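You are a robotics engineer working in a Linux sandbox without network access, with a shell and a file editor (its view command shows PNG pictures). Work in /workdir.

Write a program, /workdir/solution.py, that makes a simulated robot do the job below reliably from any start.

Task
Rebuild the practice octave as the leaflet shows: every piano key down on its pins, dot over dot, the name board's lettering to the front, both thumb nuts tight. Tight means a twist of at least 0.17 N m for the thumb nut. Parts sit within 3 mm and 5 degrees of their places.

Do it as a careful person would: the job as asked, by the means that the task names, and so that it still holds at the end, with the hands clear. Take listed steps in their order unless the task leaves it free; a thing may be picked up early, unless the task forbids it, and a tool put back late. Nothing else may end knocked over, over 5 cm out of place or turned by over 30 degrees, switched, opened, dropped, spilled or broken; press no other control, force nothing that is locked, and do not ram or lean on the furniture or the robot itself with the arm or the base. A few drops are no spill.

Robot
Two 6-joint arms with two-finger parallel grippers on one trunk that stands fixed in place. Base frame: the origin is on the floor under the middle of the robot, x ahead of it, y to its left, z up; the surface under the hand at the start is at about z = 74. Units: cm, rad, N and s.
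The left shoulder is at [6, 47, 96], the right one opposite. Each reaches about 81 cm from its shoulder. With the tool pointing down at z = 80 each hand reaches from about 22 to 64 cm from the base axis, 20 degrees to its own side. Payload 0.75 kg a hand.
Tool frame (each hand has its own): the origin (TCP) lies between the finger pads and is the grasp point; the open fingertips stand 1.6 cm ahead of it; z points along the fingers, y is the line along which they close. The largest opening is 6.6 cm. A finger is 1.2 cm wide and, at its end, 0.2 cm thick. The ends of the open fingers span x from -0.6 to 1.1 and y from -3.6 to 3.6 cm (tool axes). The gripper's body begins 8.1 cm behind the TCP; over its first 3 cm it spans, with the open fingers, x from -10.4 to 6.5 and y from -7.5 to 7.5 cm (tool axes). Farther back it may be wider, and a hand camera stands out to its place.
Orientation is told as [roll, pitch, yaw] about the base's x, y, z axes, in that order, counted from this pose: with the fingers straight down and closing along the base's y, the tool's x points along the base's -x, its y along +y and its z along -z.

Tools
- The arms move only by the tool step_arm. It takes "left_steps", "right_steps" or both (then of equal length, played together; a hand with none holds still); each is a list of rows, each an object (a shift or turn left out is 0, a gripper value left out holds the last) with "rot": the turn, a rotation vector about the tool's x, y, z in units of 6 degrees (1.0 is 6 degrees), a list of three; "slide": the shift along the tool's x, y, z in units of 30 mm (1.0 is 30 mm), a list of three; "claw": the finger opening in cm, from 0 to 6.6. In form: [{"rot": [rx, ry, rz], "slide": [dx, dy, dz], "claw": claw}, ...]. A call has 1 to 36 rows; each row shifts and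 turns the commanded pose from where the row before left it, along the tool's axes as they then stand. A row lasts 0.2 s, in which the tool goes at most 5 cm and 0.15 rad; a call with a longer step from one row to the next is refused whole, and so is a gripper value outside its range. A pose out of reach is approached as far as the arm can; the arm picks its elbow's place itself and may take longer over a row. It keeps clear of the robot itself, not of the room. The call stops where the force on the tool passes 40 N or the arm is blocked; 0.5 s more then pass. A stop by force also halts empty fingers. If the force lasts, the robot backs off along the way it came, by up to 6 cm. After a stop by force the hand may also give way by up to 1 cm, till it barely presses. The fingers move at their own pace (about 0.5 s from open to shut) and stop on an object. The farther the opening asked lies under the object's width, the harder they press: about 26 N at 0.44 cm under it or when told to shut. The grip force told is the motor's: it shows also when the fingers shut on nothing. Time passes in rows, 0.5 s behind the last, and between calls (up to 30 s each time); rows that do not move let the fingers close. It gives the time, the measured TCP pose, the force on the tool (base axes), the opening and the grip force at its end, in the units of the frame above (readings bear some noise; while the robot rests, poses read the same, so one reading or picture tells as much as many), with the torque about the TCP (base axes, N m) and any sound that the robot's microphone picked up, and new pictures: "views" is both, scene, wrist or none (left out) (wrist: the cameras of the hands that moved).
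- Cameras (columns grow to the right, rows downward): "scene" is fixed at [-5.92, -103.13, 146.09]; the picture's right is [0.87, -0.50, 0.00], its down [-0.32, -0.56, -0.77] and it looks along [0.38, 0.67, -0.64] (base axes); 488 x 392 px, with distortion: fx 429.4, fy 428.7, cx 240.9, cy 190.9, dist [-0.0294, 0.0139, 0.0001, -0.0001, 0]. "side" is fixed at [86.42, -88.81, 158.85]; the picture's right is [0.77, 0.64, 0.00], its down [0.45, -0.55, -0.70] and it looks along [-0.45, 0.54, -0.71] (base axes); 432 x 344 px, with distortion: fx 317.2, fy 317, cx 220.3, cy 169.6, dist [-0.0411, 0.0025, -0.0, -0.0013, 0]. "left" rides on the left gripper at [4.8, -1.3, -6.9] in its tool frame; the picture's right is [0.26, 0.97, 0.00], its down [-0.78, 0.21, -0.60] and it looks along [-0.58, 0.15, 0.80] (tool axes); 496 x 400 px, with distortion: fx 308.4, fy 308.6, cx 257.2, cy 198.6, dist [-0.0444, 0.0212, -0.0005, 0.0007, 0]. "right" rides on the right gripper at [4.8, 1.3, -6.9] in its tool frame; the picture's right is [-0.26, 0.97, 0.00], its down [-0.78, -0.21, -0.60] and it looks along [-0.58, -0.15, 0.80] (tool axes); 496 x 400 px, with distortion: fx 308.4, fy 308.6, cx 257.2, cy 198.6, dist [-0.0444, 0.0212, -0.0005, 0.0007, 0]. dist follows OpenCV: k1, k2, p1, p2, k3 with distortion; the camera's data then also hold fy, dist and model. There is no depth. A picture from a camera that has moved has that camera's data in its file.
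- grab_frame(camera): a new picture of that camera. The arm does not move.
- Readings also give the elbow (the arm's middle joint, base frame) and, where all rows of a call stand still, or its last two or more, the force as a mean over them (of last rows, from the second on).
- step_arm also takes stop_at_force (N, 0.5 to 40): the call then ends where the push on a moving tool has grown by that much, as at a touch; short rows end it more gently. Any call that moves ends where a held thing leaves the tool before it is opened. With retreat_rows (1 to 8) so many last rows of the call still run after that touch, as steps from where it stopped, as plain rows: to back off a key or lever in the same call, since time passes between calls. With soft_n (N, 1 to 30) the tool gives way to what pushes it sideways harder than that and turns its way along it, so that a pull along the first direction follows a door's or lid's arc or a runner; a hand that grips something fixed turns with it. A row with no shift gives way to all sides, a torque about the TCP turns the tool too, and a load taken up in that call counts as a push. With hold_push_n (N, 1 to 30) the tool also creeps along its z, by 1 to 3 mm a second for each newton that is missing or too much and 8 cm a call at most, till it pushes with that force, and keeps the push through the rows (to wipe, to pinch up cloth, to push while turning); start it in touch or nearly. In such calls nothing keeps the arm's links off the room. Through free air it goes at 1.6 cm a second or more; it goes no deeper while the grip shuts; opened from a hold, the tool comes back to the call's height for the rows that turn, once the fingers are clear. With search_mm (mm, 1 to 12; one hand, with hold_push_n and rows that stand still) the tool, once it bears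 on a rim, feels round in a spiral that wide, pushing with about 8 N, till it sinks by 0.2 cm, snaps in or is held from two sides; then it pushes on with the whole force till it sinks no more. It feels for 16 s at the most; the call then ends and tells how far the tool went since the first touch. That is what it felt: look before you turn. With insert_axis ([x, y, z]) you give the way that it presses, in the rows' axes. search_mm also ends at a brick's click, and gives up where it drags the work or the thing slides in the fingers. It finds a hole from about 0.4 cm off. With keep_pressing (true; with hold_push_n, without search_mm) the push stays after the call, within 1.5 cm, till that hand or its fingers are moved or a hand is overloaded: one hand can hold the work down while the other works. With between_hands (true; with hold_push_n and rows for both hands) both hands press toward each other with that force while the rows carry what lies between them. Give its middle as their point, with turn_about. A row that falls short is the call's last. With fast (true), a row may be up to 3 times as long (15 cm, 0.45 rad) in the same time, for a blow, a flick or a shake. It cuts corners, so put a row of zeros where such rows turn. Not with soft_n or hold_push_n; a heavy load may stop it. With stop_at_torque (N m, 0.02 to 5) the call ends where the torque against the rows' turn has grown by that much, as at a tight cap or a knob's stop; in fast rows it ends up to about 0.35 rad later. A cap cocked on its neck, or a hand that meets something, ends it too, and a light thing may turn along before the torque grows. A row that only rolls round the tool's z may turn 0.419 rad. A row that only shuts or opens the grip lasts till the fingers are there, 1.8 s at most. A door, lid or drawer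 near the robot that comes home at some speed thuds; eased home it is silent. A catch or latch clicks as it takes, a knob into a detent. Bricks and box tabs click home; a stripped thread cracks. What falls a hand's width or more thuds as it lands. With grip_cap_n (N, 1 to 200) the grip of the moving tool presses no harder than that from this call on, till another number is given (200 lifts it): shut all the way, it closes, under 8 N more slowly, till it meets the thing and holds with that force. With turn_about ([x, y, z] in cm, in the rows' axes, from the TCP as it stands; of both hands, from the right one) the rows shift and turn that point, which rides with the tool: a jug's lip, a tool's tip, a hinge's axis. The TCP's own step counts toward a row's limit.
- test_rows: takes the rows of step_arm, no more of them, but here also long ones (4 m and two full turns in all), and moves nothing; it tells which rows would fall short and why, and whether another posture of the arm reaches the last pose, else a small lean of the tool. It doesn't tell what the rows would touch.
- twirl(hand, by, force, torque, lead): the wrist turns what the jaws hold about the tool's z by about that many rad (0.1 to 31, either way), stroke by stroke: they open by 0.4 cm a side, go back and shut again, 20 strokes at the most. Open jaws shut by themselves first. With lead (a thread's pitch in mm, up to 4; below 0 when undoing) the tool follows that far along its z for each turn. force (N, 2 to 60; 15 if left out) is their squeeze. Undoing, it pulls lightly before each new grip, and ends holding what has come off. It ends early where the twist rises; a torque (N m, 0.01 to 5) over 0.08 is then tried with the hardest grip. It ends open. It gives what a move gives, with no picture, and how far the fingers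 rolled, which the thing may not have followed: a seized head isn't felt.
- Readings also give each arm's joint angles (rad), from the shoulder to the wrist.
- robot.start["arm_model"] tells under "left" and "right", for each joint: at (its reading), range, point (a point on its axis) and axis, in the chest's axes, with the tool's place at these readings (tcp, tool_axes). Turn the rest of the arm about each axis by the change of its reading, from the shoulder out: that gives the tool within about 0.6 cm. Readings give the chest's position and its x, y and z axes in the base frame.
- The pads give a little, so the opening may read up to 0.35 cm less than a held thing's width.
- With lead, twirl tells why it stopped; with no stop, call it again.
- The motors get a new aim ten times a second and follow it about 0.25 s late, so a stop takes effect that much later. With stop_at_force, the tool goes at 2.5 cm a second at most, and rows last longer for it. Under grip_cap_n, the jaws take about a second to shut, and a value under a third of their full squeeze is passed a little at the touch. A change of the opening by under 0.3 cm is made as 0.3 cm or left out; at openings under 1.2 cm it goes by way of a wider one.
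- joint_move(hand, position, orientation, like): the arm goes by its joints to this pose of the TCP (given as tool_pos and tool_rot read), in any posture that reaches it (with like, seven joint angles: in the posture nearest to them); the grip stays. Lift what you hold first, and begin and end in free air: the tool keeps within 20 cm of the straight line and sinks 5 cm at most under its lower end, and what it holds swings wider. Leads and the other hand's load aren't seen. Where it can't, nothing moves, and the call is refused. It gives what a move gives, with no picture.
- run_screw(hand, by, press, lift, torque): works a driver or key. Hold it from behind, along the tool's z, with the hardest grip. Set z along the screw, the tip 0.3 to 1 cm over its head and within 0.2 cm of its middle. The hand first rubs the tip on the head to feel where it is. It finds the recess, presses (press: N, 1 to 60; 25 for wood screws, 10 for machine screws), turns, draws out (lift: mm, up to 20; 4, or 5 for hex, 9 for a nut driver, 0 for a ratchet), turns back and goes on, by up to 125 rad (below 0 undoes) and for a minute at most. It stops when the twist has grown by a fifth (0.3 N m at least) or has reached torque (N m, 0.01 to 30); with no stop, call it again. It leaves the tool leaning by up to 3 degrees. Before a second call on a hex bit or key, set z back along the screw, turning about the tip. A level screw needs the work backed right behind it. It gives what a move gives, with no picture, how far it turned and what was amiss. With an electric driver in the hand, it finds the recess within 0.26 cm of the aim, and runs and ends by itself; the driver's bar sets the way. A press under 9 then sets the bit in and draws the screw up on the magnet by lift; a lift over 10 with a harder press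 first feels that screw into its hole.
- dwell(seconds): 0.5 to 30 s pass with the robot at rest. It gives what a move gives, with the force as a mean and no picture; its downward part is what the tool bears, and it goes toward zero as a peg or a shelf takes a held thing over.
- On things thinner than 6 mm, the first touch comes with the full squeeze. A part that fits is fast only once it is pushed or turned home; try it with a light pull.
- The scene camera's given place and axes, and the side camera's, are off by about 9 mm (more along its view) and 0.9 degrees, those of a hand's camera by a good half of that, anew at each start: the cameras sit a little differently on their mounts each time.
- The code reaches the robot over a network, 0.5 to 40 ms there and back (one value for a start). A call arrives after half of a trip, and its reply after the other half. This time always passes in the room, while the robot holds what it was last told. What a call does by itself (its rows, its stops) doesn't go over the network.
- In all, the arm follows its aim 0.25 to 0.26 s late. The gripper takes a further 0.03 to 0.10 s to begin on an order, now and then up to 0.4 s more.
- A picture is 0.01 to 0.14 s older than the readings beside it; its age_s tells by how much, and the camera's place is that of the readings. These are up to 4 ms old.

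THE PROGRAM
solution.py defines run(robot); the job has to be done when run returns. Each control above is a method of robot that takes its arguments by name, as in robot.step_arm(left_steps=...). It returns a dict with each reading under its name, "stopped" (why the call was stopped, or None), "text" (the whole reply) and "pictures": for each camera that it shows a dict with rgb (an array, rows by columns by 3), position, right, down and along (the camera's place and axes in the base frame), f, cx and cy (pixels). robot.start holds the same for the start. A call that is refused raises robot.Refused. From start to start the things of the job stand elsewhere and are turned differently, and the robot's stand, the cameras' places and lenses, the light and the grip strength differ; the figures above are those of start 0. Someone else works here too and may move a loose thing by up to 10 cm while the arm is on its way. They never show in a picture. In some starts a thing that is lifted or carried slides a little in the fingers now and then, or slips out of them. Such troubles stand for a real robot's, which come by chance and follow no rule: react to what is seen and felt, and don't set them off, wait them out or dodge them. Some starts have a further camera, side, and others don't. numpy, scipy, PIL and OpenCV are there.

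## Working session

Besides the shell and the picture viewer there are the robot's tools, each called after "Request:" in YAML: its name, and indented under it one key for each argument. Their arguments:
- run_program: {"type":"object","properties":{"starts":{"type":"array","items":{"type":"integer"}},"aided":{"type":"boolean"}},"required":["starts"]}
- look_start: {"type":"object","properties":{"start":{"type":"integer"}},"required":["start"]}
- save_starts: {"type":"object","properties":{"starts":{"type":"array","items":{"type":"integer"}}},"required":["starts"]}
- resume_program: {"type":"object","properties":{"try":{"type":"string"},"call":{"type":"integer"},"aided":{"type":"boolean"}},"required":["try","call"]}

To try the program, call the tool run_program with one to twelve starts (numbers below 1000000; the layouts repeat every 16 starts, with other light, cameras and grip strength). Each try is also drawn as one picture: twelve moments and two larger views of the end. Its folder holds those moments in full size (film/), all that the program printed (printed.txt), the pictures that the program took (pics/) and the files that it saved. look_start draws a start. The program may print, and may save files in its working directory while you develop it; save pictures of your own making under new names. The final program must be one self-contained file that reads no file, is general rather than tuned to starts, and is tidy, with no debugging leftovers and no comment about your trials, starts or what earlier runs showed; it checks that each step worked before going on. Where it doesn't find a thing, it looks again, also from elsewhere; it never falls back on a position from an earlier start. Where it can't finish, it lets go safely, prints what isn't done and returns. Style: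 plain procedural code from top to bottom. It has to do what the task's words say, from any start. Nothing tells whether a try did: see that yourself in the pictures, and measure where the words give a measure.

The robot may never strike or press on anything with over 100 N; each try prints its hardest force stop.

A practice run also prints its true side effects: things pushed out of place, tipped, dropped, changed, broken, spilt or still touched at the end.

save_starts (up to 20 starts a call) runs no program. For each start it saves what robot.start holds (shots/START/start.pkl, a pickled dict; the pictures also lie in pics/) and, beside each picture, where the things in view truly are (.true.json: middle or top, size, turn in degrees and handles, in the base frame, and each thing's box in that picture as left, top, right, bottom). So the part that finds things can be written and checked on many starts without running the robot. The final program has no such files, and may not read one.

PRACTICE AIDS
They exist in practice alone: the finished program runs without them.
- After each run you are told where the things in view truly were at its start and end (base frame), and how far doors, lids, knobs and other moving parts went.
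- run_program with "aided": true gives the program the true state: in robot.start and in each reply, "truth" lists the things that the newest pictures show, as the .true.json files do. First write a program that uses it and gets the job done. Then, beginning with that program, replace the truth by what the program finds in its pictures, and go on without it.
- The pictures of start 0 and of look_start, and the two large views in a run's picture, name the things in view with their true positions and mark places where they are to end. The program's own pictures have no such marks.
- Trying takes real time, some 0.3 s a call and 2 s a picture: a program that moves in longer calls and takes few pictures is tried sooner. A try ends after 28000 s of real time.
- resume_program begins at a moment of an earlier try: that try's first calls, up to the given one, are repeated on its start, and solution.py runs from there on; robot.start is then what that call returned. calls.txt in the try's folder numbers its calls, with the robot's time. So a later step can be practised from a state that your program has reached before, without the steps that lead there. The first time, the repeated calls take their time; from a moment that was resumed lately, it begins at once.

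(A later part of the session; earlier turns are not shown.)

```bash
cd /workdir; ls; wc -l src/*.py
```

```text
__pycache__
build.sh
bundle.py
calls.py
chk.py
dev.py
ed.py
ex_cal.py
ex_lib.py
ex_nut.py
final.py
fit_finger.py
fit_frame.py
fit_frame2.py
fit_frame3.py
fit_kin.py
fit_kin2.py
fit_parts.py
fit_parts2.py
fit_sag.py
fit_sag2.py
fit_sag3.py
fit_sag4.py
fit_sag5.py
fit_sag6.py
lg.py
lk.py
main.py
main_drop.py
main_name.py
mk.sh
mock.py
models_dev.py
nt.sh
nutcrop.py
ortho.py
pics
rec.py
runs
shim.py
shots
show.py
solution.py
src
st.py
start0
sysid.py
sysid2.py
t_col.py
t_col2.py
t_dbg.py
t_far.py
t_ff.py
t_find.py
t_fric.py
t_letter.py
t_loc.py
t_mount.py
t_nut.py
t_parts.py
t_plan.py
t_search.py
t_view.py
t_z.py
t_zoom.py
tmp
tp.sh
tr.py
   131 src/a_geo.py
    19 src/b_fing.py
   188 src/b_parts.py
   146 src/c_vis.py
   191 src/d_arm.py
   139 src/e_fit.py
   151 src/f_find.py
   342 src/g_survey.py
   179 src/h_room.py
   169 src/i_start.py
   494 src/j_hold.py
   355 src/k_fit.py
  2504 total
```

```bash
cd /workdir; cat src/k_fit.py
```

```text
# ---------------------------------------------------------------- fitting the parts

LENGTHWISE = np.array([0.5, 0.03, 0.1, 0.004, 0.02, 0.006])
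ON_PINS = np.array([0.1, 0.1, 0.5, 0.02, 0.04, 0.01])
ON_STUD = np.array([0.03, 0.03, 0.4, 0.01, 0.01, 1e-3])
PROBES = ((0, 0), (0, 0), (0.1, 0), (-0.1, 0), (0, 0.12), (0, -0.12), (0.2, 0), (-0.2, 0))
THREAD_PITCH, THREAD_START = 0.1, 0.63
STROKE, TIGHT = 2.3, 0.29  # rad each way; N m as read, the wrist's friction included


def sidestep(bench, part):
    """A shift that keeps the part off its neighbours till it is down by its pins."""
    y = part.place[1, 3]
    shifts = {"cheek": (-0.8, 0.05 * y, 0), "strip": (-0.8, 0, 0), "white": (0, -0.04 * y, 0), "wide": (0, -0.04 * y, 0)}
    return bench.frame.pose[:3, :3] @ shifts.get(part.kind, (0, 0, 0))


def call_helper(bench, arm, part):
    """Brings the free hand's camera to where it sees an end of the long part that the arm holds over its place."""
    helper = other_arm(bench, arm)
    point = apply(bench.frame.pose, part.place[:3, 3] + (0, helper.sign * 8, part.entry))
    a = viewpoint(bench, helper, point, -helper.sign * 0.5, distance=20, slant=0.7)
    if a is None:
        return None
    travel(bench, helper, a, claw=6.6)
    return helper


def measure(bench, arm, helper=None):
    """Measures the held part against the frame, and makes sure that neither has shifted much."""
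    part, hold = arm.held, arm.hold
    check_frame(bench, inspect(bench, arm)[bench.frame])
    if helper:
        others = [part.grip @ pose(X * along) for along in (1, -1, 2, -2) if gap(bench.frame.pose @ part.place, part.pose)[2] > part.entry - 0.5]
        best_grip(bench, snap(bench, helper), part, LENGTHWISE, ([part.grip], others), 0.25)
    slip = untwist(part.grip @ hold.tool)
    if norm(slip[3:]) > 0.2 or norm(slip[:3]) > 2:
        note("slip", slip)
        raise Setback(f"the {part.name} has slid in the hand")


def lower(bench, arm, seat):
    """Lowers the held part toward the pose seat while it bears on nothing; a key's head swings clear of its neighbour's."""
    part = arm.held
    pin = pose(apply(seat, (BALANCE_X - part.place[0, 3], part.tail, 0)))
    swung = pin @ flat_pose(0, 0, 0, part.swing) @ inverse(pin) @ seat
    for height in (*[part.entry - 1] * (part.entry - 1 > part.drop), part.drop, part.drop - 0.2):
        if bearing(bench, arm) < TOUCH and gap(seat, part.pose)[2] > part.drop + part.leeway / 2:
            move(bench, arm, shifted(swung, Z * height) @ inverse(part.grip), pace=0.12, free=False)
            note("down", gap(seat, part.pose), bench.reply[arm.side + "_contact_force"])
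    if part.swing:
        move(bench, arm, shifted(seat, Z * gap(seat, part.pose)[2]) @ inverse(part.grip), free=False)
        note("swung", gap(seat, part.pose), bench.reply[arm.side + "_contact_force"])


def work_in(bench, arm, seat):
    """Lowers the name board on a zigzag: one end finds its slot while the other rests on its post, and then that one."""
    part = arm.held
    for top, bottom, along in ((part.entry, 2.1, -0.4), (2.1, 0.9, 0.3), (0.9, 0.5, 0.3), (0.9, 0.5, -0.3)):
        if gap(seat, part.pose)[2] > 1.0:
            zigzag = [seat @ pose((along, 0.3 * (-1) ** n, height)) for n, height in enumerate(np.arange(top, bottom, -0.12))]
            stations = [a @ inverse(part.grip) for a in (*zigzag, seat @ pose((along / 2, 0, bottom)))]
            move(bench, arm, *stations, pace=0.05, free=False)
            note("zigzag", gap(seat, part.pose), bench.reply[arm.side + "_contact_force"])
    if gap(seat, part.pose)[2] < 1.1:
        move(bench, arm, seat @ inverse(part.grip), pace=0.1, free=False)


def fit(bench, arm, place):
    """Threads the part that the arm holds onto its pins or into its slots."""
    def over(height, aside=0):
        return shifted(bench.frame.pose @ place, Z * height + aside) @ inverse(part.grip)

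    part = arm.held
    aside = sidestep(bench, part)
    travel(bench, arm, drawn_in(arm, over(part.clear + 0.4, aside)))
    helper = call_helper(bench, arm, part) if part.kind in BARS else None
    measure(bench, arm, helper)
    if part.clear > part.entry + 1:
        arrive(bench, arm, drawn_in(arm, over(part.clear, aside)), 0.25)
        arrive(bench, arm, drawn_in(arm, over(part.entry + 0.1, aside), 0.1), 0.25, pace=0.5)
        measure(bench, arm)
    for probe in PROBES:
        aside = np.r_[probe, 0]
        arrive(bench, arm, over(part.entry, aside), 0.12, pace=0.5)
        measure(bench, arm, helper)
        if max(np.abs(gap(over(part.entry, aside) @ part.grip, part.pose)) * [1, 1, 0.4, 12, 12, 12]) > 0.1:
            arrive(bench, arm, over(part.entry, aside), 0.1)
        note("hover", gap(bench.frame.pose @ place, part.pose), bearing(bench, arm))
        (work_in if part.kind == "name" else lower)(bench, arm, over(0, aside) @ part.grip)
        if part.kind != "strip":  # there the fingers press keys down, which would mislead the cameras
            measure(bench, arm, helper)
        error = gap(bench.frame.pose @ place, part.pose)
        note("threaded", error, bench.reply[arm.side + "_contact_force"])
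        if error[2] < part.drop + part.leeway and norm(error[:2]) < 0.4 and norm(error[3:5]) < 0.04:
            return
        move(bench, arm, shifted(arm.pose, Z * (part.entry - error[2] + part.form.high[0] * norm(error[3:5]))), pace=0.3)
        measure(bench, arm, helper)
    raise Setback(f"the {part.name} does not go in")


def withdraw(bench, arm):
    move(bench, arm, drawn_in(arm, shifted(arm.pose, Z * 6)), pace=0.5)


def nut_grip(bench, arm, nut, height, angle):
    """The tool's pose on a nut that stands so far above its seat, with the wrist's last joint at this angle."""
    a = shifted(bench.frame.pose @ nut.place, Z * height) @ holds(nut)[0].tool
    return a @ twist(np.r_[0, 0, 0, Z * (angle - joints_for(arm, a)[0, 5])])


def turn_tight(bench, arm):
    """Turns a nut that has met its seat on in small steps while the pads stay on it; tells whether the twist got large enough."""
    twists = [0]
    while len(twists) < 9 and arm.opening > arm.held.width - 0.4 and arm.joints[5] < 2.85:
        play(bench, arm, rows_to(arm, [arm.aim @ twist(np.r_[0, 0, 0, Z * 0.04])]) + [{}])
        twists.append(bench.reply[arm.side + "_moment"][2])
        note("tight", twists[-1], arm.opening)
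        if np.mean(sorted(twists)[-2:]) >= TIGHT:
            return True
    return False


def stroke(bench, arm, nut, height):
    """Turns the nut in the hand as far as the wrist goes and lets it go; tells whether it came tight.

    A nut that may not have taken its thread yet is pressed on the stud, and let go only when it is down on it.
    """
    def off_thread():
        return loose and gap(bench.frame.pose @ nut.place, nut.pose)[2] > THREAD_START + 0.12

    loose = height > THREAD_START - 0.08
    end = nut_grip(bench, arm, nut, height - (0.4 if loose else THREAD_PITCH * STROKE / np.pi), STROKE)
    ended = move(bench, arm, end, pace=0.5 if height < 0.15 else 1.25, free=False, stop_at_torque=0.12)
    note("turned", arm.joints[5], gap(bench.frame.pose @ nut.place, nut.pose)[:3], bench.reply[arm.side + "_contact_force"], bench.reply[arm.side + "_moment"])
    for deeper in (0.1, 0.3):
        if off_thread():
            move(bench, arm, shifted(end, -Z * deeper), pace=0.12, free=False)
            note("pressed", gap(bench.frame.pose @ nut.place, nut.pose)[:3])
    if off_thread():
        nut.base = None
        raise Setback("the thumb nut does not go down on its stud")
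    tight = not ended and height < 0.22 and turn_tight(bench, arm)
    let_go(bench, arm, 1.4)
    return tight


def nut_height(bench, arm, nut, height):
    """With the open fingers round the nut, looks how far it stands above its seat."""
    for angle in (-STROKE, 0, STROKE):
        arrive(bench, arm, nut_grip(bench, arm, nut, height, angle), 0.4, pace=1.25)
        nut.pose = shifted(bench.frame.pose @ nut.place, Z * height)
        matches = look(bench, arm, {nut: ON_STUD})
        error = gap(bench.frame.pose @ nut.place, nut.pose)
        note("nut", error, matches[nut].overall, matches[nut].share, matches[nut].count, matches[bench.frame].overall, bench.shot.slack)
        check_frame(bench, matches[bench.frame])
        if matches[nut].overall > 0.24 and norm(error[:2]) < 0.25:
            return error[2]
    lose(nut)
    raise Setback("the thumb nut is not on its stud")


def tighten(bench, nut):
    """Runs a nut that is on its stud down stroke by stroke, and turns it tight."""
    arm, height = max(bench.arms, key=lambda arm: spare_reach(arm, nut_grip(bench, arm, nut, 0, 0))[0]), 0.5
    if norm(arm.pose[:3, 3] - nut.pose[:3, 3]) > 3:
        make_way(bench, arm)
        travel(bench, arm, drawn_in(arm, nut_grip(bench, arm, nut, 4, -STROKE)), claw=nut.width + 1.4)
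        check_frame(bench, look(bench, arm, {})[bench.frame])
    for _ in range(18):
        height = nut_height(bench, arm, nut, height)
        if height < -0.25:
            nut.pose, nut.base = bench.frame.pose @ nut.place @ turned_over(nut, X * np.pi), None
            raise Setback("the thumb nut sits upside down on its stud")
        arrive(bench, arm, nut_grip(bench, arm, nut, height, -STROKE), 0.1, pace=1.25)
        set_fingers(bench, arm, 0)
        arm.held, arm.hold, nut.holder, nut.grip = nut, holds(nut)[0], arm, inverse(arm.pose) @ nut.pose
        if stroke(bench, arm, nut, height):
            return withdraw(bench, arm)
    raise Setback("the thumb nut does not get tight")


def ends_off(bench, part):
    """How far the part's two ends lie off their places."""
    ends = np.outer((part.form.low[0], part.form.high[0]), X)
    return apply(inverse(bench.frame.pose @ part.place) @ part.pose, ends) - ends


def standing(bench, part):
    """Looks at a part's place from aslant; gives how far the part stands above it, or None where it is not there."""
    frame = bench.frame
    point = apply(frame.pose, part.place[:3, 3] + Z * 1.5 - X * 7 * (part.kind in KEYS))
    arm = min(bench.arms, key=lambda arm: norm(point - arm.shoulder) + 0.4 * norm(point - arm.pose[:3, 3]))
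    for yaw, slant in ((0.0, 0.7), (-0.5, 0.5), (0.5, 0.3)):
        part.pose, part.base = frame.pose @ part.place, frame
        shots = view(bench, arm, point, yaw, distance=19, slant=slant)
        if not shots:
            continue
        check_frame(bench, refine(shots, bench.things, {frame: lying(frame.pose, 0.3, 0.02)}, MEDIUM)[frame])
        match = refine(shots, bench.things, {part: ON_PINS}, MEDIUM)[part]
        ends = ends_off(bench, part)
        note("checked", match.overall, match.share, match.count, gap(frame.pose @ part.place, part.pose), ends[:, 2], untwist(frame.pose), shots[0].slack)
        if match.overall > 0.24 and np.abs(ends[:, 1]).max() < 0.4:
            if part.kind == "name" and lettered_side(shots, bench.things, part) == -1:
                part.pose, part.base = part.pose @ flat_pose(0, 0, 0, np.pi), None
                raise Setback("the name board's lettering faces the back")
            return ends[:, 2].max()
    return None


def secure(bench, part):
    """Makes sure that a part that was put on the frame is all the way down, and a nut tight."""
    if part.kind == "nut":
        tighten(bench, part)
    height = standing(bench, part)
    if height is None:
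        lose(part)
        raise Setback(f"the {part.name} is not in its place")
    if height > 0.28:
        part.base, part.askew = part.base if part.kind == "nut" else None, True
        raise Setback(f"the {part.name} is not all the way down")
    part.pose, part.done = bench.frame.pose @ part.place, True


def bring(bench, part):
    """Takes a loose part one stage on: within reach, upright, to a relay or into its place."""
    if any(other.base and other.pose[2, 3] > part.pose[2, 3] + 1 for other in near(bench, part, 0)):
        raise Setback(f"the {part.name} lies under fitted parts")
    plan = make_plan(bench, part)
    if plan is None:
        return draw_near(bench, part) or make_room(bench, part)
    note("==", part.name, plan.arm.side, plan.cost, plan.hold.pitch, plan.hold.roll, plan.relay is not None)
    try:
        take(bench, plan.arm, part, plan.hold)
    except Setback:
        plan.hold.cost += 0.4  # so that another hold is tried next
        raise
    if plan.relay is not None:
        return set_down(bench, plan.arm, plan)
    if plan.place is None:
        return set_upright(bench, part)
    fit(bench, plan.arm, plan.place)
    part.base = bench.frame
    if part.kind == "nut":
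        stroke(bench, plan.arm, part, THREAD_START)
    else:
        let_go(bench, plan.arm, 0.4)
        withdraw(bench, plan.arm)


# ---------------------------------------------------------------- the job

def advance(bench, part):
    """Does what is next to be done with a part; tells whether it is finished."""
    part.sought = False
    seek_all(bench)
    if part.pose is None:
        raise Setback(f"the {part.name} is not in sight")
    if part.base is None:
        bring(bench, part)
    if part.base:
        secure(bench, part)
    return part.done


def bring_frame_near(bench):
    """Shifts the frame a little if some of its places lie badly for the hands; tells whether it stands well."""
    shift = frame_shift(bench)
    if shift.any():
        clear_way(bench, shift)
        shift_frame(bench, shift)
    return not shift.any()


def free_hands(bench):
    """Lifts the hands off the work, finds the frame again if it is in doubt and lays down what is held."""
    for arm in bench.arms:
        if arm.held and arm.held.base:
            let_go(bench, arm, 1.4)
        if arm.pose[2, 3] < 88:
            withdraw(bench, arm)
    if bench.doubt is not None:
        seek_frame(bench)
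    for arm in bench.arms:
        if arm.held:
            set_down(bench, arm)
    bench.upset = False


def persist(bench, tries, step, *arguments):
    """Repeats a step till it tells that it is finished, and frees the hands after each setback."""
    for _ in range(tries):
        checkpoint(bench)
        try:
            if bench.upset:
                free_hands(bench)
            if step(bench, *arguments):
                return True
        except Setback as setback:
            note("SETBACK", setback)
            print(f"Setback: {setback}.")
            bench.upset = True
    return False


def review(bench):
    """Looks the whole octave over with both hands; what does not look right counts as not done."""
    frame, shots = bench.frame, []
    for arm, (x, yaw) in itertools.product(bench.arms, ((3, 0.0), (15, -0.7))):
        shots += view(bench, arm, apply(frame.pose, (x, 5 * arm.sign, 4)), yaw * arm.sign, distance=22, slant=0.6)
    check_frame(bench, refine(shots, bench.things, {frame: lying(frame.pose, 0.3, 0.02)}, MEDIUM)[frame])
    for part in bench.parts:
        match = refine(shots, bench.things, {part: ON_PINS}, MEDIUM[1:], slack=None)[part]
        note("review", part.name, match.overall, match.count, ends_off(bench, part).ravel())
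        part.done = not absent(match) and ends_off(bench, part)[:, 1:].max() < 0.3
        part.pose = frame.pose @ part.place
    return True


def assemble(bench):
    """Fits the parts that are not done, in the leaflet's order; stops at the first that will not go."""
    return all(part.done or persist(bench, 12, advance, part) for part in bench.parts)


def park(bench):
    for arm in bench.arms:
        make_way(bench, arm)
    return True


def put_down(bench):
    """Lowers what a hand still holds till it rests on whatever is under it, and lets it go."""
    for arm in bench.arms:
        if arm.held:
            drop = apply(arm.held.pose, part_points(arm.held))[:, 2].min() - TABLE
            move(bench, arm, shifted(arm.pose, -Z * drop), pace=0.15, free=False, stop_at_force=10)
            let_go(bench, arm, 1.2)
            withdraw(bench, arm)
    return True


def run(robot):
    bench = set_up(robot)
    if persist(bench, 3, survey):
        persist(bench, 2, complete_survey)
        persist(bench, 3, bring_frame_near)
        if assemble(bench) and persist(bench, 2, review):
            assemble(bench)
    if not persist(bench, 3, park):
        bench.upset = False
        persist(bench, 1, put_down)
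    left = [part.name for part in bench.parts if not part.done]
    print(f"Not done: {', '.join(left)}." if left else "The octave is rebuilt and both thumb nuts are tight.")
```

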